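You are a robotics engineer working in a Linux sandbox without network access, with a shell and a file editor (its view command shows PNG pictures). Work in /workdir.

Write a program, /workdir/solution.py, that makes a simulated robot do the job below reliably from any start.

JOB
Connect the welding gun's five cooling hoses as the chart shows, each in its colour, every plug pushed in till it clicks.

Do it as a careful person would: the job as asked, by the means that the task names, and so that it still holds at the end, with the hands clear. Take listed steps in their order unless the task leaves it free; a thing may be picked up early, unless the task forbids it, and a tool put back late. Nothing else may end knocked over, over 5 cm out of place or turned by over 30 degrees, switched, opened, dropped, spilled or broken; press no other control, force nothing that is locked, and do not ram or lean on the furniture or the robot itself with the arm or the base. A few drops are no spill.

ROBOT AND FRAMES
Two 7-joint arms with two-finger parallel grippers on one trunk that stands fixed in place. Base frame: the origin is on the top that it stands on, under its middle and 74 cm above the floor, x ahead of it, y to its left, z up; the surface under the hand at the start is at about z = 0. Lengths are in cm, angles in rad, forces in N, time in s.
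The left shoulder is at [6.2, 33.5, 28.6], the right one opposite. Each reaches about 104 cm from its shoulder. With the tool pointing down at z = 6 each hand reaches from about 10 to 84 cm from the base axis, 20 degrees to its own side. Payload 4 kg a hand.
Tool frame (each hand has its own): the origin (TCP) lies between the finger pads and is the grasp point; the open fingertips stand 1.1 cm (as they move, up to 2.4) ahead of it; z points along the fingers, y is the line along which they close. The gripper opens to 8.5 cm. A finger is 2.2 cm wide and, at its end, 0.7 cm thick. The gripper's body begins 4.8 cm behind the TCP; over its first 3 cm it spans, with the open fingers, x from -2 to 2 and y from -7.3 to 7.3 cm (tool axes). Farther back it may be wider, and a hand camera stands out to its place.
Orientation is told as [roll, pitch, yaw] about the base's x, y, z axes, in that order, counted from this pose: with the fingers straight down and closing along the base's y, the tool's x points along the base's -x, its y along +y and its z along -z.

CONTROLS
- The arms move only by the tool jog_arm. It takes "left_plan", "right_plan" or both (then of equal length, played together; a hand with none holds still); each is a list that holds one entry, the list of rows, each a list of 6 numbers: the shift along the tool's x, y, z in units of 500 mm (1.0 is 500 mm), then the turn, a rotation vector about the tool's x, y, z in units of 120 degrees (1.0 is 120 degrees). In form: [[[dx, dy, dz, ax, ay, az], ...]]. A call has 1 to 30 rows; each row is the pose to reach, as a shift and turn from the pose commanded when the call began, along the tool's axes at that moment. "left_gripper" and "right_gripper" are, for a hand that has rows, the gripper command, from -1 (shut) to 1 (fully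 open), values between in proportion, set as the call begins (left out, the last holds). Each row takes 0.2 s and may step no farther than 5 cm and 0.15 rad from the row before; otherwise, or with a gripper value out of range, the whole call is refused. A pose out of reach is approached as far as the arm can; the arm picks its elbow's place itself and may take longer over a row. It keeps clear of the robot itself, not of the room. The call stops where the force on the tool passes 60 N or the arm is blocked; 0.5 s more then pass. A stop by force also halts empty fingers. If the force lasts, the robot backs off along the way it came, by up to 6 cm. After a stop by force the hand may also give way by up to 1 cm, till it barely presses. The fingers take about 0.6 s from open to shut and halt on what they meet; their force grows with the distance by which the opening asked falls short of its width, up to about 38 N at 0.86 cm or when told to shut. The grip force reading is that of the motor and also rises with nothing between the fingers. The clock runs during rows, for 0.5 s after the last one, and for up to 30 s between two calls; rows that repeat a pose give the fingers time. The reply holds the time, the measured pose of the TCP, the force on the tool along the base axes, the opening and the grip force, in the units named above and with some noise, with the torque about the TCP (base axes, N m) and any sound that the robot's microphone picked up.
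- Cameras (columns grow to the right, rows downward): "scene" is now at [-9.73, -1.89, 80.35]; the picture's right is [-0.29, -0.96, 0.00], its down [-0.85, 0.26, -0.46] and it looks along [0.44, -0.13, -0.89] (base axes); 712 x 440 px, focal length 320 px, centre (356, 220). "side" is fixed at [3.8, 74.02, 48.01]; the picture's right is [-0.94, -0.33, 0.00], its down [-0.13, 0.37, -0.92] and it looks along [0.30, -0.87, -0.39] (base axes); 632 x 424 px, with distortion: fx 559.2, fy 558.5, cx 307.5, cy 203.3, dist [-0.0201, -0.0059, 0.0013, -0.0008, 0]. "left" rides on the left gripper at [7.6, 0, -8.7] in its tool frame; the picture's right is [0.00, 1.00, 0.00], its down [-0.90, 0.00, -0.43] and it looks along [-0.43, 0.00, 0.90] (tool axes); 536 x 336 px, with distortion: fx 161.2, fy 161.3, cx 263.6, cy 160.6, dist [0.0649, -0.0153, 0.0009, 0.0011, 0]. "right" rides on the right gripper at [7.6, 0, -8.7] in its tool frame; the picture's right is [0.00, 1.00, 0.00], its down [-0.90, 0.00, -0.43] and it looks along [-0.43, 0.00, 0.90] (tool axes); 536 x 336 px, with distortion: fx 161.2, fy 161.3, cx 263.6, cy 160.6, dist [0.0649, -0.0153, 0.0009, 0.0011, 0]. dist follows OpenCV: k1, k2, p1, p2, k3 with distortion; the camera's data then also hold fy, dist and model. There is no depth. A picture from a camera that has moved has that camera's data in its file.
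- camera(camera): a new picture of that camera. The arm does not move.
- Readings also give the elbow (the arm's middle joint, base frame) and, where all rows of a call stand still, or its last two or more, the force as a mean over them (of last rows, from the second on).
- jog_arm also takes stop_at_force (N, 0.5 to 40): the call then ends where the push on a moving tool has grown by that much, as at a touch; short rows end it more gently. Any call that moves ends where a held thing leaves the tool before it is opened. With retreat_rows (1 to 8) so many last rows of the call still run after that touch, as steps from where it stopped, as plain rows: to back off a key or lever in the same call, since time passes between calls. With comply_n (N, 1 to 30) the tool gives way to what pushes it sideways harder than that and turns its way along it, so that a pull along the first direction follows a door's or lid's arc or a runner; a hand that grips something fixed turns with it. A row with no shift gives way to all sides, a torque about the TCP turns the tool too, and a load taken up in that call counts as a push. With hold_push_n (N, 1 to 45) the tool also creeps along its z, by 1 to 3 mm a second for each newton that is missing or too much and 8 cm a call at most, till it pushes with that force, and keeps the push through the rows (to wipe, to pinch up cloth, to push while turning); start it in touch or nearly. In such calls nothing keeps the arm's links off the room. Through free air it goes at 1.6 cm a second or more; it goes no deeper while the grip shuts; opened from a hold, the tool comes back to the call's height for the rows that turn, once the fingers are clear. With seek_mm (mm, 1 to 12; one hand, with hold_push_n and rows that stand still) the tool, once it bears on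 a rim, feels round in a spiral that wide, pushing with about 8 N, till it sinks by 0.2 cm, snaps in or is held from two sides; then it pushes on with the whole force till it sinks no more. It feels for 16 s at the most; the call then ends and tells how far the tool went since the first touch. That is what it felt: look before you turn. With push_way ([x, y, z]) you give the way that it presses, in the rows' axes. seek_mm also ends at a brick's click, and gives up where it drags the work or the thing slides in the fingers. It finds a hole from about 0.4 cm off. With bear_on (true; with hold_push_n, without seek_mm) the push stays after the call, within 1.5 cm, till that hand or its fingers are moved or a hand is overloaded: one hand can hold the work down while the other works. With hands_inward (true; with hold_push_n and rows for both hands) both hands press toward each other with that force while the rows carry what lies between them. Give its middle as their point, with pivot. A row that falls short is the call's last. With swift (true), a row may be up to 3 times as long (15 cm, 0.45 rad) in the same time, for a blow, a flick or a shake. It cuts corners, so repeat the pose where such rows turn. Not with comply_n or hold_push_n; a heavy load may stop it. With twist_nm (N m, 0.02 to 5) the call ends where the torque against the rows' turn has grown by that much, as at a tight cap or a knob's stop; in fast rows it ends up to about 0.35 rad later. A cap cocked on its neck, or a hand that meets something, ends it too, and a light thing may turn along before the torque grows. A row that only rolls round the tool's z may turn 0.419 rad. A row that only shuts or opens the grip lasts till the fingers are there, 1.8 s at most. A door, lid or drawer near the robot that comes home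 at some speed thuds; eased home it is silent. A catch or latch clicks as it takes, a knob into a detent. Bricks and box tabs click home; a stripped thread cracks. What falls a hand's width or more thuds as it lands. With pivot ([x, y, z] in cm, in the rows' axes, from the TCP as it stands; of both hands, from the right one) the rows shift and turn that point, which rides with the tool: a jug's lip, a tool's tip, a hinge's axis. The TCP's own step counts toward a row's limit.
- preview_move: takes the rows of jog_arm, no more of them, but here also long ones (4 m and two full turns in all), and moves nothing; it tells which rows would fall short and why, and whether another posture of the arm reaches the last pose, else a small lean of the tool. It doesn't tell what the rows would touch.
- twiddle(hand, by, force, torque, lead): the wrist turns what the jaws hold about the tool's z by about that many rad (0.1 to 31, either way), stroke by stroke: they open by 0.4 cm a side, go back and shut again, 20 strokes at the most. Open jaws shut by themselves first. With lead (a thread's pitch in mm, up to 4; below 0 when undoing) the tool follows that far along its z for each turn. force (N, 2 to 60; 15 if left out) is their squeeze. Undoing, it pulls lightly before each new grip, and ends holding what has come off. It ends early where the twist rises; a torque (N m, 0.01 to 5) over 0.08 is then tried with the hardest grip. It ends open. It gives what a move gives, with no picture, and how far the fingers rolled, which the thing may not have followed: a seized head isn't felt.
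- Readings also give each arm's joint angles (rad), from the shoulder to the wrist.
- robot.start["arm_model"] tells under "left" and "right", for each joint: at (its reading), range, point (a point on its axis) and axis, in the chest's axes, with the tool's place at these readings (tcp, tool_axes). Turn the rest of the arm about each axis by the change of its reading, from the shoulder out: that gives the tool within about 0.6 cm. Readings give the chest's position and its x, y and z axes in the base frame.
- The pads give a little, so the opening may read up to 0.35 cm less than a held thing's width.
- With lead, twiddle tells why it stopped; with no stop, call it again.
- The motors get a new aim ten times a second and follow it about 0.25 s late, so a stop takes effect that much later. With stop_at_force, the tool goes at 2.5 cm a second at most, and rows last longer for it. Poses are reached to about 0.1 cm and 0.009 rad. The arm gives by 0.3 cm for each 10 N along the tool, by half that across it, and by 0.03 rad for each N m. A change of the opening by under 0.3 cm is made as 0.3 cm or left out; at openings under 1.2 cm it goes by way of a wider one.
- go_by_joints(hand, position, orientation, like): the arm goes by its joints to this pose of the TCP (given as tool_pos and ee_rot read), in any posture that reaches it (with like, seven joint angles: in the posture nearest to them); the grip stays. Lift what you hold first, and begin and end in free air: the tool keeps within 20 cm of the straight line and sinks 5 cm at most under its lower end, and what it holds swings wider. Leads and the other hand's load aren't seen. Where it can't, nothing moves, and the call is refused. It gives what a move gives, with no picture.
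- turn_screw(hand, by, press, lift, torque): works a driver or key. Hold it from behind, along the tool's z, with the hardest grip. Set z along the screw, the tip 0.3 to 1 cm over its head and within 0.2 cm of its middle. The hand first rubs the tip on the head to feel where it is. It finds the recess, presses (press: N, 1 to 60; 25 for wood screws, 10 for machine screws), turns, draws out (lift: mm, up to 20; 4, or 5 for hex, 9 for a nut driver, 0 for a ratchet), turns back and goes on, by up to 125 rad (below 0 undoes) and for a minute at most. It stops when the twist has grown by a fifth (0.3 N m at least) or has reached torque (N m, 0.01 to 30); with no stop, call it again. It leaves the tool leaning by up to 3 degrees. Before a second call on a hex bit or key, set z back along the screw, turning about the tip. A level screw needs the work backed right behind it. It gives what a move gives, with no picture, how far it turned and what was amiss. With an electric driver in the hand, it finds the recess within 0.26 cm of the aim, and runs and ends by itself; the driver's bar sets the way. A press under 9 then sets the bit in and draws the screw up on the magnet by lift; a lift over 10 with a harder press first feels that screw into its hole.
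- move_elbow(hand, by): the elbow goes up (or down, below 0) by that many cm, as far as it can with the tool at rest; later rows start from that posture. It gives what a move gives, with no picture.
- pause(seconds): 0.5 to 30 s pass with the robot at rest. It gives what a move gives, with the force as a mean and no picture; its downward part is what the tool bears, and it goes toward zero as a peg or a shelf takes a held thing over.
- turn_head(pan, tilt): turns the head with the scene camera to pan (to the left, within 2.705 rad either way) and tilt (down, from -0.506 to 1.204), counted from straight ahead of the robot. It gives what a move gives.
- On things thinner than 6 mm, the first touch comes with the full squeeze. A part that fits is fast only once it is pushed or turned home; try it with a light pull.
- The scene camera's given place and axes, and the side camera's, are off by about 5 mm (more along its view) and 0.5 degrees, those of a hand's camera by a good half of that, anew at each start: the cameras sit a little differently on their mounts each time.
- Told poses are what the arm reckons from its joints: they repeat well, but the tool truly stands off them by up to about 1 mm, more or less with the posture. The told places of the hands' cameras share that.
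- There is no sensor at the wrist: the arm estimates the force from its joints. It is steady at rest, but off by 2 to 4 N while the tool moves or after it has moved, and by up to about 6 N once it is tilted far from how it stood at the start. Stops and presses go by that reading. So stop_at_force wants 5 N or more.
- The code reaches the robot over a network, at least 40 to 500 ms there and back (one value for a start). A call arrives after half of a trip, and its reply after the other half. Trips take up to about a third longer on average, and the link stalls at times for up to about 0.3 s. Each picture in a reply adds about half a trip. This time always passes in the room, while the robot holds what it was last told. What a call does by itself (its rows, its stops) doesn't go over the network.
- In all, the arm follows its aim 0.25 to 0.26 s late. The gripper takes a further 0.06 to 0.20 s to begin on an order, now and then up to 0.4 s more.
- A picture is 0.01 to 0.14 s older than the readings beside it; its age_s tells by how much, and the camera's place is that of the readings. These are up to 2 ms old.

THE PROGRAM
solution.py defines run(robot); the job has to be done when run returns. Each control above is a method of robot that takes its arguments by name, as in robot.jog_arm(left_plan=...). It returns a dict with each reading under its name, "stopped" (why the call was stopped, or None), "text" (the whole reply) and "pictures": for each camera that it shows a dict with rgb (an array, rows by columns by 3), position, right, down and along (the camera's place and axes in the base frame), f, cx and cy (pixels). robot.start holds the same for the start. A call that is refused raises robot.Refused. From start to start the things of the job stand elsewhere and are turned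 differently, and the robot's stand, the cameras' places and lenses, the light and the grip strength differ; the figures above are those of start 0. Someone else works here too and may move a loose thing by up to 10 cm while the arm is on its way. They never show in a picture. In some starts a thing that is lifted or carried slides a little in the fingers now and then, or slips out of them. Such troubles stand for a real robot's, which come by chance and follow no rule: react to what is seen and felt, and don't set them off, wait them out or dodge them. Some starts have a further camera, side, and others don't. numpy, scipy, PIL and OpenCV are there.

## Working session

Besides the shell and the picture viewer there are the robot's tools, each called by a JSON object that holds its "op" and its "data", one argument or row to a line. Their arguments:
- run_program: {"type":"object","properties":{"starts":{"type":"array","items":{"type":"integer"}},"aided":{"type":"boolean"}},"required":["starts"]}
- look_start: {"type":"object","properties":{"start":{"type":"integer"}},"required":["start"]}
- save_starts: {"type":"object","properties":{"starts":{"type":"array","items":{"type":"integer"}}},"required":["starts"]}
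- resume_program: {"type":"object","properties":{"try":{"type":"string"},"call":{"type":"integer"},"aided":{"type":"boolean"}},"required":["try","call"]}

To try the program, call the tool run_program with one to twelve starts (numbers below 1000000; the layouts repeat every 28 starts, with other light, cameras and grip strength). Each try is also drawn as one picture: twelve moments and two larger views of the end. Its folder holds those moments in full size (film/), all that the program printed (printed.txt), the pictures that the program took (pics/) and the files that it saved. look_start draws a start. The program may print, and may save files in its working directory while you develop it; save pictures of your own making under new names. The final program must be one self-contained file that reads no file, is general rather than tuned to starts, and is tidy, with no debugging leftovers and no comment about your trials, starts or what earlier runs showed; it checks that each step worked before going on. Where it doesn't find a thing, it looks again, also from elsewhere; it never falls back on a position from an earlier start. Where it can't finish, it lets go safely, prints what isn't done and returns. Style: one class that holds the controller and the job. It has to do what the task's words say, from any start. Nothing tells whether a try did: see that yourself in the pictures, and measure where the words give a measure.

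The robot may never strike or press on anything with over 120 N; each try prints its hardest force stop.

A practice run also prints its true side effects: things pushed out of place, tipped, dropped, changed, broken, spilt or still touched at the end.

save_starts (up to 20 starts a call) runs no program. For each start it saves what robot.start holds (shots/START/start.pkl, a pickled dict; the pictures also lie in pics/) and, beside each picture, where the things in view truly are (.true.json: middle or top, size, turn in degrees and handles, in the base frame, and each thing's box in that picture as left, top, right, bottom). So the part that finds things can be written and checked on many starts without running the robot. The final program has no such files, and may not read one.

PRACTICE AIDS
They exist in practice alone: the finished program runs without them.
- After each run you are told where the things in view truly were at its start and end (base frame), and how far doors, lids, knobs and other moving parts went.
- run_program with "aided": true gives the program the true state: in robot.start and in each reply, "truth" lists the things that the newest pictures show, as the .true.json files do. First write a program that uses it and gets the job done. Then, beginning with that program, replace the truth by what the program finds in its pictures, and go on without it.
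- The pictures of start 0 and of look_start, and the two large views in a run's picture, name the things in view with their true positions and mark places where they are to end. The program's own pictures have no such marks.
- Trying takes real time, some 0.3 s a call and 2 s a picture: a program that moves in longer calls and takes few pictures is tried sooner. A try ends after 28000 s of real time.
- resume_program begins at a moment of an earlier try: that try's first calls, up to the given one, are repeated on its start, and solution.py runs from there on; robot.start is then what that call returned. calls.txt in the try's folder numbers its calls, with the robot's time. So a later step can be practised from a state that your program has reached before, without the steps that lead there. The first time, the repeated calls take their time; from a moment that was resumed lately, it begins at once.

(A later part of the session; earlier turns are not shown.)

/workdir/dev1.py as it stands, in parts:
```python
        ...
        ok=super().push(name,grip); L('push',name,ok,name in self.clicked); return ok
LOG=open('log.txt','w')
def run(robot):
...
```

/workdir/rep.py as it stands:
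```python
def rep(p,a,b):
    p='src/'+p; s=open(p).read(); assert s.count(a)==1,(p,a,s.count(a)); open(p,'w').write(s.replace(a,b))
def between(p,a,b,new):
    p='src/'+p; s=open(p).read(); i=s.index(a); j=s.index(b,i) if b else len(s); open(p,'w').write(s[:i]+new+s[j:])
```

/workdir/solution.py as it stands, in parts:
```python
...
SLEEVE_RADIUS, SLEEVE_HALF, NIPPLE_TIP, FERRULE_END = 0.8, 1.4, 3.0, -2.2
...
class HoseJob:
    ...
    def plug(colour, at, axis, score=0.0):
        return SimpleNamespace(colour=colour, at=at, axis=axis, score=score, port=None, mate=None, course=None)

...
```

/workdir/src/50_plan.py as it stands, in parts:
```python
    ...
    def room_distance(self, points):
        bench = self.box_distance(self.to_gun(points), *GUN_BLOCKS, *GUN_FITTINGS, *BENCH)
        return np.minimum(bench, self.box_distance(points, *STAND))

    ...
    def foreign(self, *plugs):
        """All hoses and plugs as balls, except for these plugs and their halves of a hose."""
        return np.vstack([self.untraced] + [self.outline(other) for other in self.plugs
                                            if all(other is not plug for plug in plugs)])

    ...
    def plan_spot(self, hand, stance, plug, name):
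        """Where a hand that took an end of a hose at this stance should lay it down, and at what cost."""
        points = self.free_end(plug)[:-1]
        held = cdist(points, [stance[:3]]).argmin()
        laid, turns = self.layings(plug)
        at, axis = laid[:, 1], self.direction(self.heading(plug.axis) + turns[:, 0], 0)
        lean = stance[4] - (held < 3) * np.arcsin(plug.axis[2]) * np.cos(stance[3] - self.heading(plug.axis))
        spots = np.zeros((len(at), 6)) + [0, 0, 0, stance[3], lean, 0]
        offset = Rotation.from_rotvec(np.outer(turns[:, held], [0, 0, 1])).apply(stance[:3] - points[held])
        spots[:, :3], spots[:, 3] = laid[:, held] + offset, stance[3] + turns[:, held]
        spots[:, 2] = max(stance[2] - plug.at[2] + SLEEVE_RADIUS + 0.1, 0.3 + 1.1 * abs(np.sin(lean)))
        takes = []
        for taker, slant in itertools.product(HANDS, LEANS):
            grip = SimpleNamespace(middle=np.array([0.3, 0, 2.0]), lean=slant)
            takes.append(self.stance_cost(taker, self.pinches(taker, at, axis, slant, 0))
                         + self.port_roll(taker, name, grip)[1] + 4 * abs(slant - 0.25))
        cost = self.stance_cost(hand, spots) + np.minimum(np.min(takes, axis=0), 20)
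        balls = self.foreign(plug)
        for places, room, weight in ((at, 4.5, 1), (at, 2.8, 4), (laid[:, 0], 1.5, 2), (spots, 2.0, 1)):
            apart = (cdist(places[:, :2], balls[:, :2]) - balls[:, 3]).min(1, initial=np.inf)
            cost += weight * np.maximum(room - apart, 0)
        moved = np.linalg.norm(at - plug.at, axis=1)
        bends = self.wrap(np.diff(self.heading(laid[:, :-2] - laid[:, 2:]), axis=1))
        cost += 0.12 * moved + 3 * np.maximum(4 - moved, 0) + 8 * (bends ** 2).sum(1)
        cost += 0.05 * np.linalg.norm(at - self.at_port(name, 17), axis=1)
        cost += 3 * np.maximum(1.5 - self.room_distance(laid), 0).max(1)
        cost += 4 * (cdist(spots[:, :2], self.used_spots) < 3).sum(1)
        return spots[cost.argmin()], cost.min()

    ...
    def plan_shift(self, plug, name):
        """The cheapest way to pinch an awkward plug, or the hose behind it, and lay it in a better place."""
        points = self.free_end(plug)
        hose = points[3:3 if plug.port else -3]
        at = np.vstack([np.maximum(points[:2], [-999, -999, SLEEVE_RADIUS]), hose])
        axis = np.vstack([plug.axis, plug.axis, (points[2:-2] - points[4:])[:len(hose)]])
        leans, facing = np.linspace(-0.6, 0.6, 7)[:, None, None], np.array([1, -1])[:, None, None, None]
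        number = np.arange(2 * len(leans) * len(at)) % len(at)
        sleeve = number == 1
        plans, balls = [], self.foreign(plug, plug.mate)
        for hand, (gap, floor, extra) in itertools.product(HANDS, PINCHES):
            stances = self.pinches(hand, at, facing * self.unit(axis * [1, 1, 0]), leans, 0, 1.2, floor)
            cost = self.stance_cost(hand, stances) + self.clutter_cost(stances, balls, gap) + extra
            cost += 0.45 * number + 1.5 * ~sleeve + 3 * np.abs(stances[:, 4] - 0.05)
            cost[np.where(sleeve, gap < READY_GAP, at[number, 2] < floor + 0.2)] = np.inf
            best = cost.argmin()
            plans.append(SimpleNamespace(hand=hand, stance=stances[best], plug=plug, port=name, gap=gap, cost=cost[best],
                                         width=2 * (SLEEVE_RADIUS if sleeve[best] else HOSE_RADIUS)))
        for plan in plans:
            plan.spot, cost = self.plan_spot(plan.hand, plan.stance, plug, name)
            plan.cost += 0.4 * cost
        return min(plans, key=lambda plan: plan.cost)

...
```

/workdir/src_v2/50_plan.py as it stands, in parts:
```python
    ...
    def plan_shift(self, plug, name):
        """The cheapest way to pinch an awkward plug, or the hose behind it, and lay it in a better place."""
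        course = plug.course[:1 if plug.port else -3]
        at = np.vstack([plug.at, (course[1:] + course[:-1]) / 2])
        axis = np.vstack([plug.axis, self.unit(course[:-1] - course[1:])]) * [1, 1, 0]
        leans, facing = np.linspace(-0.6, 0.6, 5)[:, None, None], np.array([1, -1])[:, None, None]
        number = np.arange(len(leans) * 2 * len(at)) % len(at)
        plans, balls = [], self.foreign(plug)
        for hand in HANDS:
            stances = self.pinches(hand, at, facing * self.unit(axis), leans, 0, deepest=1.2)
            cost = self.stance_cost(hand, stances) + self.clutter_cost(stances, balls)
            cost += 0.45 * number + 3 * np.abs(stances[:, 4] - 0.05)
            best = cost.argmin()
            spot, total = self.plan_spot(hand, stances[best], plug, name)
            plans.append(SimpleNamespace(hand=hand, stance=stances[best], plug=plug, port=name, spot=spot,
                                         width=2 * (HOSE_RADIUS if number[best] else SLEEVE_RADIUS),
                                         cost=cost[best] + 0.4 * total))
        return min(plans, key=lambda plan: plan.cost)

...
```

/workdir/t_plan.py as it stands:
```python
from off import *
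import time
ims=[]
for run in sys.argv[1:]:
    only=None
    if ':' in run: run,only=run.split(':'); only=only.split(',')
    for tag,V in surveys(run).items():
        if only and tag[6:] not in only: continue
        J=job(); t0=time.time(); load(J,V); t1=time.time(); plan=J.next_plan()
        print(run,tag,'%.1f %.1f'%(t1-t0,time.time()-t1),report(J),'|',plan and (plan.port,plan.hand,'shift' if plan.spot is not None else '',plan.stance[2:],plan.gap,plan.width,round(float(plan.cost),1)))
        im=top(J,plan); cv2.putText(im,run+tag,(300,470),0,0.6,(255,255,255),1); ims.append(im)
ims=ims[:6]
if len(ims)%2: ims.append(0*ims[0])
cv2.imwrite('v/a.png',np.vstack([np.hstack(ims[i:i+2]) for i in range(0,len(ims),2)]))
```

View /workdir/v/a.png

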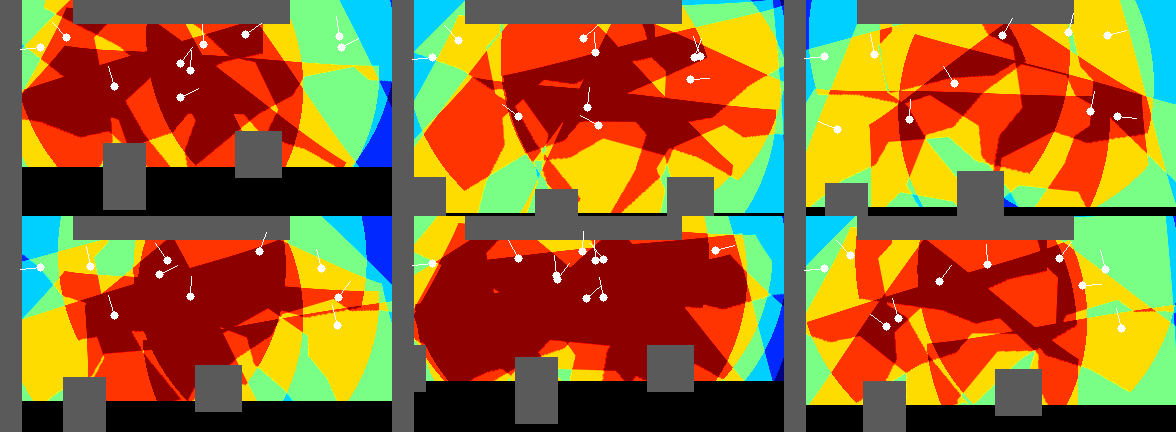

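```bash
cd /workdir; python - <<'EOF'
from rep import *
rep('50_plan.py','np.array([1, -1])[:, None, None, None]','np.array([1, -1])[:, None, None]')
EOF
python t_plan.py 011_start5:1,11,23 011_start6:1,9 011_start3:1
```

```text
011_start5 survey1 6.4 2.0 r0.96 r0.96 r0.95 r0.94 b0.89 b0.86 b0.95!lone F y0.88 !MISS b[ -0.4 -57.5   0.8] | ('G', 'right', 'shift', array([ 0.72, -1.65, -0.6 ,  0.  ]), 2.4, 0.76, 8.3)
011_start5 survey11 6.9 1.8 r0.96 r0.96 r0.95 r0.95 b0.94 b0.88 b0.95!lone F y0.89 !MISS b[ -0.4 -57.5   0.8] | ('G', 'right', 'shift', array([ 1.24,  0.9 , -0.4 ,  0.  ]), 2.4, 0.76, 10.9)
011_start5 survey23 5.8 2.1 r0.97 r0.96 r0.96 r0.95 D b0.93 b0.86!lone F G !MISS b[ -0.4 -57.5   0.8] | ('J', 'right', 'shift', array([ 0.72, -1.4 , -0.6 ,  0.  ]), 1.5, 0.76, 11.0)
011_start6 survey1 7.5 2.1 r0.96 r0.95 r0.95 r0.93 b0.96 b0.94 b0.94 b0.83 F y0.93 | ('G', 'right', 'shift', array([0.3 , 1.27, 0.  , 0.  ]), 1.5, 0.76, 9.9)
011_start6 survey9 5.5 2.4 B K r0.95 r0.95 C D J b0.82 F G | ('E', 'right', 'shift', array([ 0.72,  1.17, -0.6 ,  0.  ]), 2.4, 0.76, 7.6)
011_start3 survey1 7.5 0.1 r0.96 r0.96 r0.95 r0.94 b0.97 b0.96 b0.95 b0.94 G y0.96 | ('F', 'left', '', array([ 0.73,  0.97, -0.01,  0.  ]), 2.4, 1.6, 2.7)
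```

View /workdir/v/a.png

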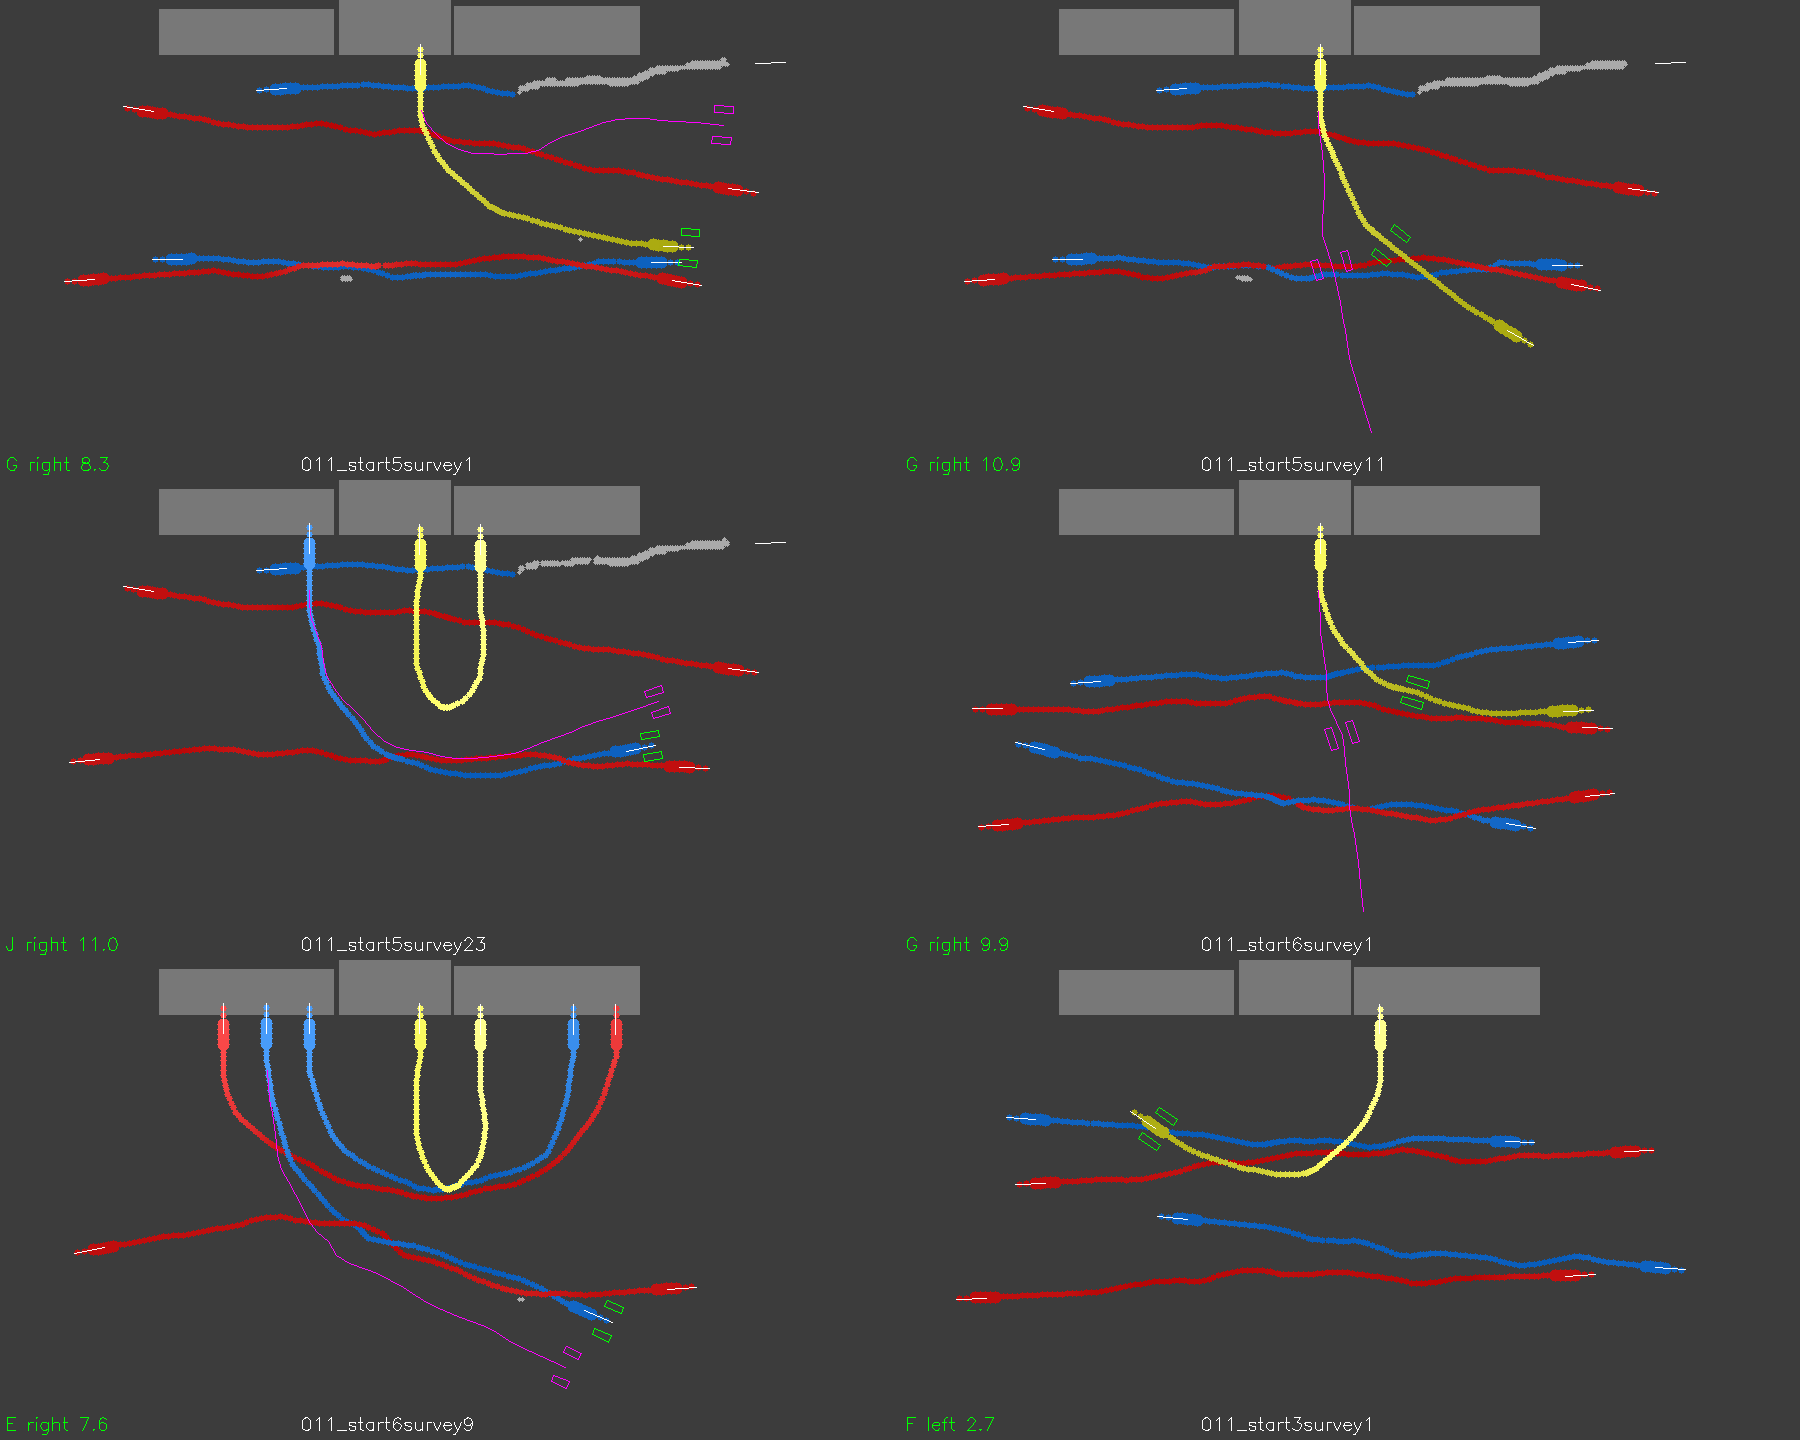

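```bash
cd /workdir; python - <<'EOF'
from rep import *
between('50_plan.py','        hose = points[3:3 if','        plans, balls = [], self.foreign(plug, plug.mate)','''        hose = points[3:3 if plug.port else -3]
        body = plug.at + np.outer([NIPPLE_TIP - 0.3, 0, -SLEEVE_HALF], plug.axis)
        at = np.vstack([np.maximum(body, [-np.inf, -np.inf, SLEEVE_RADIUS]), hose])
        axis = np.vstack([[plug.axis] * 3, (points[2:-2] - points[4:])[:len(hose)]])
        leans, facing = np.linspace(-0.6, 0.6, 7)[:, None, None], np.array([1, -1])[:, None, None]
        number = np.arange(2 * len(leans) * len(at)) % len(at)
        nipple, sleeve = number == 0, (number == 1) | (number == 2)
''')
rep('50_plan.py','''            cost += 0.45 * number + 1.5 * ~sleeve + 3 * np.abs(stances[:, 4] - 0.05)
''','''            cost += 0.45 * number + 1.5 * ~sleeve + np.where(nipple, 10, 3) * np.abs(stances[:, 4])
            cost[nipple & (np.abs(stances[:, 4]) > 0.45)] = np.inf
''')
rep('50_plan.py','''        cost += 3 * np.maximum(1.5 - self.room_distance(laid), 0).max(1)
''','''        cost += 3 * np.maximum(1.5 - self.room_distance(laid), 0).max(1) + np.maximum(7 - at[:, 0], 0)
''')
s=open('dev1.py').read()
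if 'ROUNDS' not in s: open('dev1.py','w').write(s.replace("LOG=open(","ROUNDS=22\nLOG=open("))
EOF
python t_plan.py 011_start5:1,23 011_start6:1,9,10 011_start3:10; cat src/*.py dev1.py > solution.py; python -m pyflakes solution.py 2>/dev/null
```

```text
011_start5 survey1 6.5 2.1 r0.96 r0.96 r0.95 r0.94 b0.89 b0.86 b0.95!lone F y0.88 !MISS b[ -0.4 -57.5   0.8] | ('G', 'left', 'shift', array([ 0.57, -1.79,  0.  ,  0.  ]), 2.4, 0.76, 10.6)
011_start5 survey23 6.0 2.2 r0.97 r0.96 r0.96 r0.95 D b0.93 b0.86!lone F G !MISS b[ -0.4 -57.5   0.8] | ('J', 'right', 'shift', array([ 0.67,  0.65, -0.2 ,  0.  ]), 2.4, 0.76, 15.3)
011_start6 survey1 7.4 2.1 r0.96 r0.95 r0.95 r0.93 b0.96 b0.94 b0.94 b0.83 F y0.93 | ('G', 'right', 'shift', array([0.3 , 1.27, 0.  , 0.  ]), 1.5, 0.76, 10.2)
011_start6 survey9 5.6 2.0 B K r0.95 r0.95 C D J b0.82 F G | ('E', 'left', 'shift', array([0.1 , 1.17, 0.  , 0.  ]), 2.4, 0.76, 8.2)
011_start6 survey10 4.9 2.2 B K r0.97 r0.94 C D J b0.81 F G | ('E', 'left', 'shift', array([ 0.1 , -1.53,  0.  ,  0.  ]), 1.5, 0.76, 8.4)
011_start3 survey10 5.0 2.2 B K r0.94 r0.90 D E J b0.91 F G | ('C', 'left', 'shift', array([ 0.7 , -0.54,  0.  ,  0.  ]), 2.4, 0.76, 12.1)
```

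{"op": "run_program", "data": {
  "starts": [1,2,4,5,6,7,8,9,10,11,12,13],
  "aided": true
}}

```text
start 1: the program ran to its end; ended at 1382 s after 786 calls; force stops 0; side effects: none; picture: runs/012_start1/film.png
truly, at the start (base frame, cm): blue cooling hose middle [30.4, -25.7, 0.4]; blue hose plug middle [26.0, -2.4, 0.8], turned -172.0 degrees; blue hose plug middle [39.6, -47.5, 0.8], turned 29.0 degrees; blue cooling hose middle [38.3, -28.8, 0.7]; blue hose plug middle [28.9, -6.8, 0.8], turned -155.0 degrees; blue hose plug middle [46.1, -51.4, 0.8], turned 14.0 degrees; yellow cooling hose middle [45.4, -12.5, 0.5]; yellow hose plug middle [44.0, 4.9, 0.8], turned 174.0 degrees; yellow hose plug middle [46.4, -29.8, 0.8], turned 176.0 degrees; red cooling hose middle [25.5, -16.7, 0.4]; red hose plug middle [22.9, 12.6, 0.8], turned 8.0 degrees; red hose plug middle [27.0, -46.0, 0.8], turned 4.0 degrees; red cooling hose middle [36.9, -17.3, 0.6]; red hose plug middle [41.0, 11.7, 0.8], turned -5.0 degrees; red hose plug middle [29.0, -45.5, 0.9], turned 97.0 degrees
truly, at the end (base frame, cm): blue cooling hose middle [28.2, -0.2, 2.3]; blue hose plug middle [15.2, 18.9, 0.8], turned -154.0 degrees; blue hose plug middle [47.5, -10.5, 6.0], turned 71.0 degrees; blue cooling hose middle [30.6, -19.4, 1.3]; blue hose plug middle [26.1, 2.2, 0.8], turned 176.0 degrees; blue hose plug middle [47.5, -30.8, 3.6], turned 57.0 degrees; yellow cooling hose middle [33.6, -14.4, 0.8]; yellow hose plug middle [29.8, 2.5, 0.8], turned 10.0 degrees; yellow hose plug middle [40.0, -30.5, 0.8], turned -157.0 degrees; red cooling hose middle [34.8, -8.9, 4.1]; red hose plug middle [47.5, 8.5, 4.5], turned 91.0 degrees; red hose plug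 middle [47.5, -25.8, 9.2], turned 90.0 degrees; red cooling hose middle [36.0, -15.7, 1.8]; red hose plug middle [47.5, 4.2, 4.5], turned -104.0 degrees; red hose plug middle [47.5, -35.1, 3.6], turned 94.0 degrees; wiper caddy middle [41.5, 34.0, 3.0], turned -90.0 degrees
Port F: the right hand did not get over the plug.
Port F: the right hand did not get over the plug.
Port F: the right hand did not get over the plug.
Port F: the right hand did not get through.
Port F: the right hand did not get through.
Port D: the right hand did not get through.
Port D: the right hand did not get through.
Port D: the right hand did not get over the plug.
Port D: the right hand did not get over the plug.
Port B: the right hand did not get over the plug.
Port K: something is in the way of the fingers.
Port B: the right hand did not get over the plug.
Port B: the right hand did not get over the plug.
Port C: the right hand did not get over the plug.
Not done: F-G, D-J, C-E

start 2: the program ran to its end; ended at 1790 s after 1033 calls; force stops 0; side effects: none; picture: runs/012_start2/film.png
truly, at the start (base frame, cm): blue cooling hose middle [20.2, -25.9, 0.7]; blue hose plug middle [27.1, -3.1, 1.5], turned 159.0 degrees; blue hose plug middle [16.3, -49.4, 0.8], turned -8.0 degrees; blue cooling hose middle [39.2, -19.6, 0.4]; blue hose plug middle [38.7, 4.3, 0.8], turned -177.0 degrees; blue hose plug middle [40.9, -43.5, 0.8], turned 3.0 degrees; yellow cooling hose middle [37.4, -19.1, 1.0]; yellow hose plug middle [32.1, -2.6, 0.8], turned -160.0 degrees; yellow hose plug middle [39.5, -36.2, 0.9], turned 8.0 degrees; red cooling hose middle [25.6, -22.0, 0.4]; red hose plug middle [19.0, 6.5, 0.8], turned 15.0 degrees; red hose plug middle [30.8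, -51.0, 0.8], turned 12.0 degrees; red cooling hose middle [31.7, -22.2, 0.4]; red hose plug middle [26.1, 6.7, 0.8], turned 12.0 degrees; red hose plug middle [36.6, -51.3, 0.8], turned 11.0 degrees
truly, at the end (base frame, cm): blue cooling hose middle [30.1, -10.3, 3.9]; blue hose plug middle [42.5, -5.1, 4.5], turned -90.0 degrees; blue hose plug middle [42.5, -15.5, 6.0], turned -91.0 degrees; blue cooling hose middle [31.6, -22.8, 2.0]; blue hose plug middle [42.5, -9.4, 4.5], turned -93.0 degrees; blue hose plug middle [42.5, -35.8, 3.6], turned -61.0 degrees; yellow cooling hose middle [33.0, -23.1, 7.2]; yellow hose plug middle [42.4, -20.5, 6.0], turned 88.0 degrees; yellow hose plug middle [42.5, -26.5, 9.2], turned 91.0 degrees; red cooling hose middle [30.0, -14.0, 3.6]; red hose plug middle [42.5, 3.5, 4.5], turned 114.0 degrees; red hose plug middle [42.5, -30.8, 9.2], turned 87.0 degrees; red cooling hose middle [30.7, -20.3, 2.0]; red hose plug middle [42.5, -0.8, 4.5], turned 126.0 degrees; red hose plug middle [42.5, -40.1, 3.6], turned 86.0 degrees; wiper caddy middle [36.5, 29.0, 3.0], turned -90.0 degrees
Port C: the right hand did not get through.
Port C: the right hand did not get through.
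Port E: something is in the way of the fingers.
Port H: the plug did not enter.
All five hoses are connected and have clicked.

start 4: the program ran to its end; ended at 1572 s after 831 calls; force stops 0; side effects: none; picture: runs/012_start4/film.png
truly, at the start (base frame, cm): blue cooling hose middle [27.0, -16.0, 0.4]; blue hose plug middle [27.9, 7.9, 0.8], turned 177.0 degrees; blue hose plug middle [27.2, -39.9, 0.8], turned 2.0 degrees; blue cooling hose middle [34.7, -7.8, 0.4]; blue hose plug middle [36.1, 16.1, 0.8], turned 178.0 degrees; blue hose plug middle [34.3, -31.7, 0.8], turned 0.0 degrees; yellow cooling hose middle [39.0, -3.3, 0.9]; yellow hose plug middle [31.9, 12.6, 0.8], turned 24.0 degrees; yellow hose plug middle [47.3, -18.6, 0.8], turned -152.0 degrees; red cooling hose middle [21.8, -11.5, 0.4]; red hose plug middle [18.8, 17.7, 0.8], turned 9.0 degrees; red hose plug middle [23.8, -40.9, 0.8], turned 6.0 degrees; red cooling hose middle [41.6, -14.2, 0.4]; red hose plug middle [44.4, 15.1, 0.8], turned -7.0 degrees; red hose plug middle [38.5, -43.5, 0.8], turned -5.0 degrees
truly, at the end (base frame, cm): blue cooling hose middle [35.3, -6.7, 3.5]; blue hose plug middle [47.5, -0.1, 4.5], turned 90.0 degrees; blue hose plug middle [47.5, -10.5, 6.0], turned 104.0 degrees; blue cooling hose middle [36.6, -17.7, 2.1]; blue hose plug middle [47.5, -4.4, 4.5], turned 94.0 degrees; blue hose plug middle [47.5, -30.8, 3.6], turned -77.0 degrees; yellow cooling hose middle [33.4, -14.0, 5.1]; yellow hose plug middle [20.7, -2.9, 1.0], turned -135.0 degrees; yellow hose plug middle [47.5, -21.5, 9.2], turned 89.0 degrees; red cooling hose middle [34.7, -8.6, 4.3]; red hose plug middle [47.5, 8.5, 4.5], turned 93.0 degrees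; red hose plug middle [47.5, -25.8, 9.2], turned 42.0 degrees; red cooling hose middle [35.7, -15.4, 2.0]; red hose plug middle [47.5, 4.2, 4.5], turned 94.0 degrees; red hose plug middle [47.5, -35.0, 3.6], turned 69.0 degrees; wiper caddy middle [41.5, 34.0, 3.0], turned -90.0 degrees
Port F: the right hand did not get over the plug.
Port F: the right hand did not get over the plug.
Port F: the right hand did not get over the plug.
Port C: the right hand did not get over the plug.
Port A: the right hand did not get over the plug.
Port H: the left hand did not get through.
Port F: the right hand did not get over the plug.
Port F: the right hand did not get over the plug.
Not done: F-G

start 5: the program ran to its end; ended at 1546 s after 804 calls; force stops 0; side effects: none; picture: runs/012_start5/film.png
truly, at the start (base frame, cm): blue cooling hose middle [17.9, -15.1, 0.6]; blue hose plug middle [19.0, 8.7, 0.9], turned -2.0 degrees; blue hose plug middle [19.5, -38.9, 0.9], turned -173.0 degrees; blue cooling hose middle [36.4, -25.6, 0.4]; blue hose plug middle [35.6, -1.7, 0.8], turned -179.0 degrees; blue hose plug middle [38.2, -49.4, 0.8], turned 6.0 degrees; yellow cooling hose middle [27.5, -8.0, 0.5]; yellow hose plug middle [27.4, 9.4, 0.8], turned -179.0 degrees; yellow hose plug middle [25.4, -25.2, 0.8], turned -8.0 degrees; red cooling hose middle [17.7, -11.8, 0.6]; red hose plug middle [16.5, 17.5, 0.9], turned 89.0 degrees; red hose plug middle [17.0, -41.1, 0.8], turned 170.0 degrees; red cooling hose middle [30.1, -17.6, 0.4]; red hose plug middle [33.4, 11.6, 0.8], turned -6.0 degrees; red hose plug middle [25.6, -46.7, 0.8], turned -8.0 degrees
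truly, at the end (base frame, cm): blue cooling hose middle [25.0, -4.8, 3.8]; blue hose plug middle [37.4, -0.1, 4.5], turned -91.0 degrees; blue hose plug middle [37.5, -10.5, 6.0], turned -90.0 degrees; blue cooling hose middle [26.5, -17.7, 2.4]; blue hose plug middle [37.5, -4.4, 4.5], turned 131.0 degrees; blue hose plug middle [37.5, -30.8, 3.6], turned -84.0 degrees; yellow cooling hose middle [28.1, -18.4, 6.2]; yellow hose plug middle [37.5, -15.5, 6.0], turned 90.0 degrees; yellow hose plug middle [37.5, -21.5, 9.2], turned 84.0 degrees; red cooling hose middle [24.7, -9.0, 4.9]; red hose plug middle [37.5, 8.5, 4.5], turned 84.0 degrees; red hose plug middle [37.5, -25.8, 9.2], turned -91.0 degrees; red cooling hose middle [25.9, -15.4, 1.9]; red hose plug middle [37.5, 4.2, 4.5], turned -95.0 degrees; red hose plug middle [37.5, -35.1, 3.6], turned 56.0 degrees; wiper caddy middle [31.5, 34.0, 3.0], turned -90.0 degrees
Port K: the left hand did not get through.
Port E: something is in the way of the fingers.
All five hoses are connected and have clicked.

start 6: the program ran to its end; ended at 1641 s after 837 calls; force stops 0; side effects: none; picture: runs/012_start6/film.png
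truly, at the start (base frame, cm): blue cooling hose middle [23.2, -1.0, 0.7]; blue hose plug middle [27.6, 22.5, 0.8], turned 165.0 degrees; blue hose plug middle [20.1, -24.5, 0.8], turned -10.0 degrees; blue cooling hose middle [35.8, -6.9, 0.4]; blue hose plug middle [34.3, 17.0, 0.8], turned -178.0 degrees; blue hose plug middle [38.4, -30.7, 0.8], turned 8.0 degrees; yellow cooling hose middle [41.4, 6.6, 0.5]; yellow hose plug middle [38.7, 23.8, 0.8], turned 178.0 degrees; yellow hose plug middle [43.5, -10.7, 0.8], turned 180.0 degrees; red cooling hose middle [21.6, -3.2, 1.1]; red hose plug middle [20.0, 26.1, 0.8], turned 7.0 degrees; red hose plug middle [22.9, -32.4, 0.8], turned 173.0 degrees; red cooling hose middle [31.7, -2.7, 0.4]; red hose plug middle [31.6, 26.7, 0.8], turned 4.0 degrees; red hose plug middle [30.7, -32.1, 0.8], turned 0.0 degrees
truly, at the end (base frame, cm): blue cooling hose middle [31.9, -0.2, 2.5]; blue hose plug middle [47.5, 9.9, 4.5], turned 90.0 degrees; blue hose plug middle [26.7, -21.4, 0.9], turned -7.0 degrees; blue cooling hose middle [36.5, -7.7, 2.5]; blue hose plug middle [47.5, 5.6, 4.5], turned 90.0 degrees; blue hose plug middle [47.5, -20.8, 3.6], turned 79.0 degrees; yellow cooling hose middle [33.4, -5.1, 4.8]; yellow hose plug middle [24.0, 8.0, 0.8], turned -154.0 degrees; yellow hose plug middle [47.5, -11.5, 9.2], turned -82.0 degrees; red cooling hose middle [34.6, 0.4, 4.6]; red hose plug middle [47.5, 18.5, 4.5], turned 91.0 degrees; red hose plug middle [47.5, -15.8, 9.2], turned 89.0 degrees; red cooling hose middle [35.9, -5.4, 1.8]; red hose plug middle [47.5, 14.2, 4.5], turned -106.0 degrees; red hose plug middle [47.5, -25.1, 3.6], turned 88.0 degrees; wiper caddy middle [41.5, 44.0, 3.0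], turned -90.0 degrees
Port F: something is in the way of the fingers.
Port E: the fingers do not hold what they should.
Port E: the fingers do not hold what they should.
Port E: something is in the way of the fingers.
Not done: F-G, C-E

start 7: the program ran to its end; ended at 1238 s after 709 calls; force stops 0; side effects: none; picture: runs/012_start7/film.png
truly, at the start (base frame, cm): blue cooling hose middle [16.2, -27.9, 0.7]; blue hose plug middle [3.8, -7.9, 0.8], turned -141.0 degrees; blue hose plug middle [23.1, -50.6, 0.8], turned 7.0 degrees; blue cooling hose middle [39.5, -16.5, 0.4]; blue hose plug middle [39.5, 7.5, 0.8], turned 179.0 degrees; blue hose plug middle [40.6, -40.3, 0.8], turned 5.0 degrees; yellow cooling hose middle [36.1, -14.5, 0.5]; yellow hose plug middle [35.2, 2.9, 0.8], turned 172.0 degrees; yellow hose plug middle [36.3, -31.9, 0.8], turned 174.0 degrees; red cooling hose middle [14.2, -22.5, 0.4]; red hose plug middle [14.2, 6.9, 0.8], turned -1.0 degrees; red hose plug middle [14.1, -52.0, 0.8], turned 0.0 degrees; red cooling hose middle [30.8, -26.2, 0.4]; red hose plug middle [24.5, 2.6, 0.8], turned 15.0 degrees; red hose plug middle [36.0, -55.1, 0.8], turned 12.0 degrees; wiper caddy middle [36.5, 24.0, 3.0], turned -90.0 degrees
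truly, at the end (base frame, cm): blue cooling hose middle [30.1, -15.6, 3.2]; blue hose plug middle [42.5, -10.1, 4.5], turned 91.0 degrees; blue hose plug middle [42.5, -20.5, 6.0], turned 89.0 degrees; blue cooling hose middle [31.6, -27.4, 2.1]; blue hose plug middle [42.5, -14.4, 4.5], turned -95.0 degrees; blue hose plug middle [42.5, -40.8, 3.6], turned 89.0 degrees; yellow cooling hose middle [33.0, -28.4, 6.9]; yellow hose plug middle [42.5, -25.5, 6.0], turned 89.0 degrees; yellow hose plug middle [42.5, -31.5, 9.2], turned 90.0 degrees; red cooling hose middle [29.7, -18.8, 4.5]; red hose plug middle [42.5, -1.5, 4.5], turned -133.0 degrees; red hose plug middle [42.5, -35.8, 9.2], turned 89.0 degrees; red cooling hose middle [30.8, -25.5, 2.2]; red hose plug middle [42.5, -5.8, 4.5], turned 94.0 degrees; red hose plug middle [42.5, -45.1, 3.6], turned 59.0 degrees; wiper caddy middle [36.5, 24.0, 3.0], turned -90.0 degrees
Port F: the plug has slid too far in the fingers.
All five hoses are connected and have clicked.

start 8: the program ran to its end; ended at 1322 s after 793 calls; force stops 0; side effects: none; picture: runs/012_start8/film.png
truly, at the start (base frame, cm): blue cooling hose middle [26.5, -20.4, 0.4]; blue hose plug middle [26.5, 3.5, 0.8], turned 179.0 degrees; blue hose plug middle [27.5, -44.3, 0.8], turned 4.0 degrees; blue cooling hose middle [44.8, -38.4, 0.4]; blue hose plug middle [46.5, -14.5, 0.8], turned -165.0 degrees; blue hose plug middle [44.2, -62.3, 0.8], turned -3.0 degrees; yellow cooling hose middle [47.2, -28.1, 0.9]; yellow hose plug middle [43.9, -11.0, 0.9], turned 18.0 degrees; yellow hose plug middle [48.3, -45.4, 0.8], turned 178.0 degrees; red cooling hose middle [23.8, -33.3, 0.4]; red hose plug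 middle [22.2, -4.0, 0.8], turned 6.0 degrees; red hose plug middle [24.3, -62.7, 0.8], turned 3.0 degrees; red cooling hose middle [45.1, -31.4, 1.2]; red hose plug middle [45.3, -2.2, 0.9], turned 11.0 degrees; red hose plug middle [40.0, -60.2, 0.8], turned 161.0 degrees
truly, at the end (base frame, cm): blue cooling hose middle [35.0, -20.5, 3.7]; blue hose plug middle [47.5, -15.1, 4.5], turned 88.0 degrees; blue hose plug middle [47.5, -25.5, 6.0], turned 87.0 degrees; blue cooling hose middle [36.5, -32.6, 2.2]; blue hose plug middle [47.5, -19.4, 4.5], turned 97.0 degrees; blue hose plug middle [47.5, -45.8, 3.6], turned 76.0 degrees; yellow cooling hose middle [38.6, -32.7, 5.0]; yellow hose plug middle [47.5, -30.5, 6.0], turned -91.0 degrees; yellow hose plug middle [47.5, -36.5, 9.2], turned -20.0 degrees; red cooling hose middle [35.8, -30.2, 3.3]; red hose plug middle [47.5, -10.8, 4.5], turned 90.0 degrees; red hose plug middle [47.5, -50.1, 3.6], turned -89.0 degrees; red cooling hose middle [36.6, -26.3, 4.3]; red hose plug middle [47.5, -6.5, 4.5], turned -89.0 degrees; red hose plug middle [47.5, -40.8, 9.2], turned 90.0 degrees; caddy end panel middle [41.0, 42.5, 4.5], turned -90.0 degrees
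Port G: the plug has slid too far in the fingers.
All five hoses are connected and have clicked.

start 9: the program ran to its end; ended at 1529 s after 904 calls; force stops 0; side effects: none; picture: runs/012_start9/film.png
truly, at the start (base frame, cm): blue cooling hose middle [31.6, -1.6, 0.7]; blue hose plug middle [37.1, 21.6, 0.8], turned 173.0 degrees; blue hose plug middle [23.4, -24.0, 0.8], turned -29.0 degrees; blue cooling hose middle [37.6, -10.4, 1.0]; blue hose plug middle [31.9, 12.4, 0.9], turned -160.0 degrees; blue hose plug middle [35.9, -33.8, 0.8], turned -14.0 degrees; yellow cooling hose middle [41.4, -3.6, 0.5]; yellow hose plug middle [42.2, 13.8, 0.8], turned -5.0 degrees; yellow hose plug middle [40.3, -21.0, 0.8], turned 179.0 degrees; red cooling hose middle [27.5, -20.0, 0.9]; red hose plug middle [19.7, 8.4, 0.8], turned 20.0 degrees; red hose plug middle [34.2, -48.6, 0.9], turned 172.0 degrees; red cooling hose middle [31.9, -7.0, 0.6]; red hose plug middle [29.4, 21.7, 0.8], turned 8.0 degrees; red hose plug middle [26.3, -35.1, 0.9], turned 87.0 degrees
truly, at the end (base frame, cm): blue cooling hose middle [35.7, -2.5, 3.1]; blue hose plug middle [47.5, 4.9, 4.5], turned -83.0 degrees; blue hose plug middle [47.5, -5.5, 6.0], turned -93.0 degrees; blue cooling hose middle [36.6, -12.1, 2.2]; blue hose plug middle [47.5, 0.6, 4.5], turned 99.0 degrees; blue hose plug middle [47.5, -25.7, 3.6], turned -64.0 degrees; yellow cooling hose middle [38.0, -13.6, 6.9]; yellow hose plug middle [47.5, -10.5, 6.0], turned -92.0 degrees; yellow hose plug middle [47.5, -16.5, 9.2], turned 92.0 degrees; red cooling hose middle [19.0, -21.9, 3.4]; red hose plug middle [47.5, -20.8, 9.2], turned -90.0 degrees; red hose plug middle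 [-10.0, -21.1, -0.2], turned 70.0 degrees; red cooling hose middle [36.1, -10.2, 2.7]; red hose plug middle [47.5, 9.2, 4.5], turned -164.0 degrees; red hose plug middle [47.5, -30.1, 3.6], turned 90.0 degrees; wiper caddy middle [41.5, 39.0, 3.0], turned -90.0 degrees
Port E: something is in the way of the fingers.
Port E: something is in the way of the fingers.
Port E: the fingers do not hold what they should.
Port A: the fingers do not hold what they should.
Not done: A-H

start 10: the program ran to its end; ended at 1244 s after 719 calls; force stops 0; side effects: none; picture: runs/012_start10/film.png
truly, at the start (base frame, cm): blue cooling hose middle [19.1, -13.0, 0.4]; blue hose plug middle [18.5, 10.9, 0.8], turned -175.0 degrees; blue hose plug middle [20.1, -36.9, 0.8], turned 1.0 degrees; blue cooling hose middle [25.8, -14.1, 0.4]; blue hose plug middle [24.9, 9.8, 0.8], turned -179.0 degrees; blue hose plug middle [27.7, -37.9, 0.8], turned 7.0 degrees; yellow cooling hose middle [37.1, -11.6, 0.5]; yellow hose plug middle [36.8, 5.8, 0.8], turned 169.0 degrees; yellow hose plug middle [36.7, -29.0, 0.8], turned 172.0 degrees; red cooling hose middle [14.8, -15.7, 0.4]; red hose plug middle [10.8, 13.4, 0.8], turned 8.0 degrees; red hose plug middle [18.2, -45.0, 0.8], turned 8.0 degrees; red cooling hose middle [31.9, -10.9, 0.4]; red hose plug middle [30.7, 18.4, 0.8], turned 5.0 degrees; red hose plug middle [32.0, -40.3, 0.8], turned 2.0 degrees
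truly, at the end (base frame, cm): blue cooling hose middle [25.2, -5.3, 3.0]; blue hose plug middle [37.5, -0.1, 4.5], turned 97.0 degrees; blue hose plug middle [37.5, -10.5, 6.0], turned 89.0 degrees; blue cooling hose middle [26.5, -17.6, 2.4]; blue hose plug middle [37.5, -4.4, 4.5], turned -107.0 degrees; blue hose plug middle [37.5, -30.8, 3.6], turned 87.0 degrees; yellow cooling hose middle [37.1, -11.6, 0.5]; yellow hose plug middle [36.8, 5.8, 0.8], turned 169.0 degrees; yellow hose plug middle [36.7, -29.0, 0.8], turned 172.0 degrees; red cooling hose middle [24.7, -8.7, 4.5]; red hose plug middle [37.5, 8.5, 4.5], turned -98.0 degrees; red hose plug middle [37.5, -25.8, 9.2], turned 89.0 degrees; red cooling hose middle [26.0, -15.5, 1.8]; red hose plug middle [37.5, 4.2, 4.5], turned 123.0 degrees; red hose plug middle [37.5, -35.1, 3.6], turned -88.0 degrees; wiper caddy middle [31.5, 34.0, 3.0], turned -90.0 degrees
Port J: the left hand did not get through.
Not done: F-G

start 11: the program ran to its end; ended at 1363 s after 748 calls; force stops 0; side effects: none; picture: runs/012_start11/film.png
truly, at the start (base frame, cm): blue cooling hose middle [22.3, -9.3, 0.4]; blue hose plug middle [21.6, 14.6, 0.8], turned -180.0 degrees; blue hose plug middle [24.1, -33.1, 0.8], turned 6.0 degrees; blue cooling hose middle [34.9, -25.0, 0.4]; blue hose plug middle [39.2, -1.5, 0.8], turned -4.0 degrees; blue hose plug middle [30.2, -48.5, 0.8], turned -13.0 degrees; yellow cooling hose middle [42.6, -3.3, 0.5]; yellow hose plug middle [41.9, 14.1, 0.8], turned 5.0 degrees; yellow hose plug middle [41.5, -20.6, 0.8], turned 174.0 degrees; red cooling hose middle [16.1, -23.0, 0.4]; red hose plug middle [14.4, 6.4, 0.8], turned 6.0 degrees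; red hose plug middle [16.8, -52.4, 0.8], turned 4.0 degrees; red cooling hose middle [26.8, -13.2, 0.4]; red hose plug middle [27.4, 16.2, 0.8], turned 2.0 degrees; red hose plug middle [25.3, -42.5, 0.8], turned -1.0 degrees
truly, at the end (base frame, cm): blue cooling hose middle [30.2, -5.3, 3.0]; blue hose plug middle [42.5, -0.1, 4.5], turned 102.0 degrees; blue hose plug middle [42.5, -10.5, 6.0], turned 90.0 degrees; blue cooling hose middle [31.5, -17.6, 2.4]; blue hose plug middle [42.5, -4.4, 4.5], turned -93.0 degrees; blue hose plug middle [42.5, -30.8, 3.6], turned 89.0 degrees; yellow cooling hose middle [33.0, -18.6, 7.0]; yellow hose plug middle [42.5, -15.5, 6.0], turned 90.0 degrees; yellow hose plug middle [42.5, -21.5, 9.2], turned 91.0 degrees; red cooling hose middle [29.7, -8.9, 4.4]; red hose plug middle [42.3, 8.5, 4.5], turned 94.0 degrees; red hose plug middle [42.5, -25.8, 9.2], turned 84.0 degrees; red cooling hose middle [30.9, -15.4, 1.8]; red hose plug middle [42.5, 4.2, 4.5], turned 114.0 degrees; red hose plug middle [42.5, -35.1, 3.6], turned 89.0 degrees; wiper caddy middle [36.5, 34.0, 3.0], turned -90.0 degrees
All five hoses are connected and have clicked.

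start 12: the program ran to its end; ended at 1437 s after 819 calls; force stops 0; side effects: none; picture: runs/012_start12/film.png
truly, at the start (base frame, cm): blue cooling hose middle [24.0, -13.4, 0.4]; blue hose plug middle [18.9, 10.0, 0.8], turned -169.0 degrees; blue hose plug middle [30.3, -36.5, 0.8], turned 17.0 degrees; blue cooling hose middle [31.7, -5.8, 0.4]; blue hose plug middle [29.5, 18.0, 0.8], turned -176.0 degrees; blue hose plug middle [35.0, -29.5, 0.8], turned 10.0 degrees; yellow cooling hose middle [36.7, -5.3, 0.5]; yellow hose plug middle [36.2, 12.1, 0.8], turned 170.0 degrees; yellow hose plug middle [36.6, -22.7, 0.8], turned 173.0 degrees; red cooling hose middle [14.1, -18.1, 0.4]; red hose plug middle [12.8, 11.3, 0.8], turned 5.0 degrees; red hose plug middle [14.3, -47.5, 0.8], turned 3.0 degrees; red cooling hose middle [18.2, -8.3, 0.4]; red hose plug middle [17.5, 21.1, 0.8], turned 4.0 degrees; red hose plug middle [17.8, -37.7, 0.8], turned 1.0 degrees
truly, at the end (base frame, cm): blue cooling hose middle [15.7, 0.7, 2.2]; blue hose plug middle [-2.4, 15.2, 0.8], turned -138.0 degrees; blue hose plug middle [37.5, -5.5, 6.0], turned 80.0 degrees; blue cooling hose middle [26.6, -12.7, 2.1]; blue hose plug middle [37.5, 0.6, 4.5], turned -101.0 degrees; blue hose plug middle [37.5, -25.8, 3.6], turned 88.0 degrees; yellow cooling hose middle [36.7, -5.3, 0.5]; yellow hose plug middle [36.2, 12.1, 0.8], turned 170.0 degrees; yellow hose plug middle [36.6, -22.7, 0.8], turned 173.0 degrees; red cooling hose middle [13.3, -8.2, 3.1]; red hose plug middle [-6.8, 12.4, 0.8], turned -143.0 degrees; red hose plug middle [37.5, -20.8, 9.2], turned -84.0 degrees; red cooling hose middle [25.7, -10.4, 2.0]; red hose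 plug middle [37.5, 9.2, 4.5], turned 93.0 degrees; red hose plug middle [37.5, -30.1, 3.6], turned 88.0 degrees; wiper caddy middle [31.5, 39.0, 3.0], turned -90.0 degrees
Port B: the right hand did not get over the plug.
Port K: the left hand did not get over the plug.
Port G: the plug is not where it was seen.
Port C: the right hand did not get over the plug.
Port E: the left hand did not get through.
Port C: the right hand did not get over the plug.
Port C: the right hand did not get over the plug.
Port C: something is in the way of the fingers.
Port C: the right hand did not get over the plug.
Port H: the left hand did not get through.
Port C: the right hand did not get over the plug.
Port C: the right hand did not get over the plug.
Port G: the left hand did not get over the plug.
Port G: there is no room for the fingers.
Not done: F-G, C-E, A-H

start 13: the program ran to its end; ended at 1597 s after 756 calls; force stops 0; side effects: none; picture: runs/012_start13/film.png
truly, at the start (base frame, cm): blue cooling hose middle [36.2, -23.6, 1.0]; blue hose plug middle [28.9, -1.0, 0.8], turned -166.0 degrees; blue hose plug middle [46.3, -45.1, 1.0], turned 58.0 degrees; blue cooling hose middle [29.0, -9.9, 1.1]; blue hose plug middle [39.9, 10.6, 0.8], turned 161.0 degrees; blue hose plug middle [10.9, -24.2, 0.8], turned -62.0 degrees; yellow cooling hose middle [45.9, -20.3, 0.5]; yellow hose plug middle [46.6, -2.9, 0.8], turned -1.0 degrees; yellow hose plug middle [43.4, -37.5, 0.8], turned 167.0 degrees; red cooling hose middle [25.3, -13.7, 0.4]; red hose plug middle [21.8, 15.4, 0.8], turned 10.0 degrees; red hose plug middle [27.8, -43.1, 0.8], turned 7.0 degrees; red cooling hose middle [42.2, -12.7, 0.4]; red hose plug middle [46.2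, 16.4, 0.8], turned 169.0 degrees; red hose plug middle [34.4, -40.8, 0.8], turned 156.0 degrees
truly, at the end (base frame, cm): blue cooling hose middle [36.5, -11.8, 2.2]; blue hose plug middle [47.5, 0.6, 4.5], turned -89.0 degrees; blue hose plug middle [47.5, -25.8, 3.6], turned 88.0 degrees; blue cooling hose middle [36.9, -4.6, 3.9]; blue hose plug middle [47.5, 4.9, 4.5], turned -90.0 degrees; blue hose plug middle [47.5, -5.5, 6.0], turned 90.0 degrees; yellow cooling hose middle [38.1, -13.6, 6.4]; yellow hose plug middle [47.5, -10.5, 6.0], turned 90.0 degrees; yellow hose plug middle [47.5, -16.5, 9.2], turned 91.0 degrees; red cooling hose middle [34.9, -4.1, 4.0]; red hose plug middle [47.5, 13.5, 4.5], turned -112.0 degrees; red hose plug middle [47.5, -20.8, 9.2], turned -89.0 degrees; red cooling hose middle [35.6, -10.5, 2.4]; red hose plug middle [47.5, 9.2, 4.5], turned 91.0 degrees; red hose plug middle [47.4, -30.1, 3.6], turned 69.0 degrees; wiper caddy middle [41.5, 39.0, 3.0], turned -90.0 degrees
Port G: something is in the way of the fingers.
Port B: something is in the way of the fingers.
All five hoses are connected and have clicked.
```

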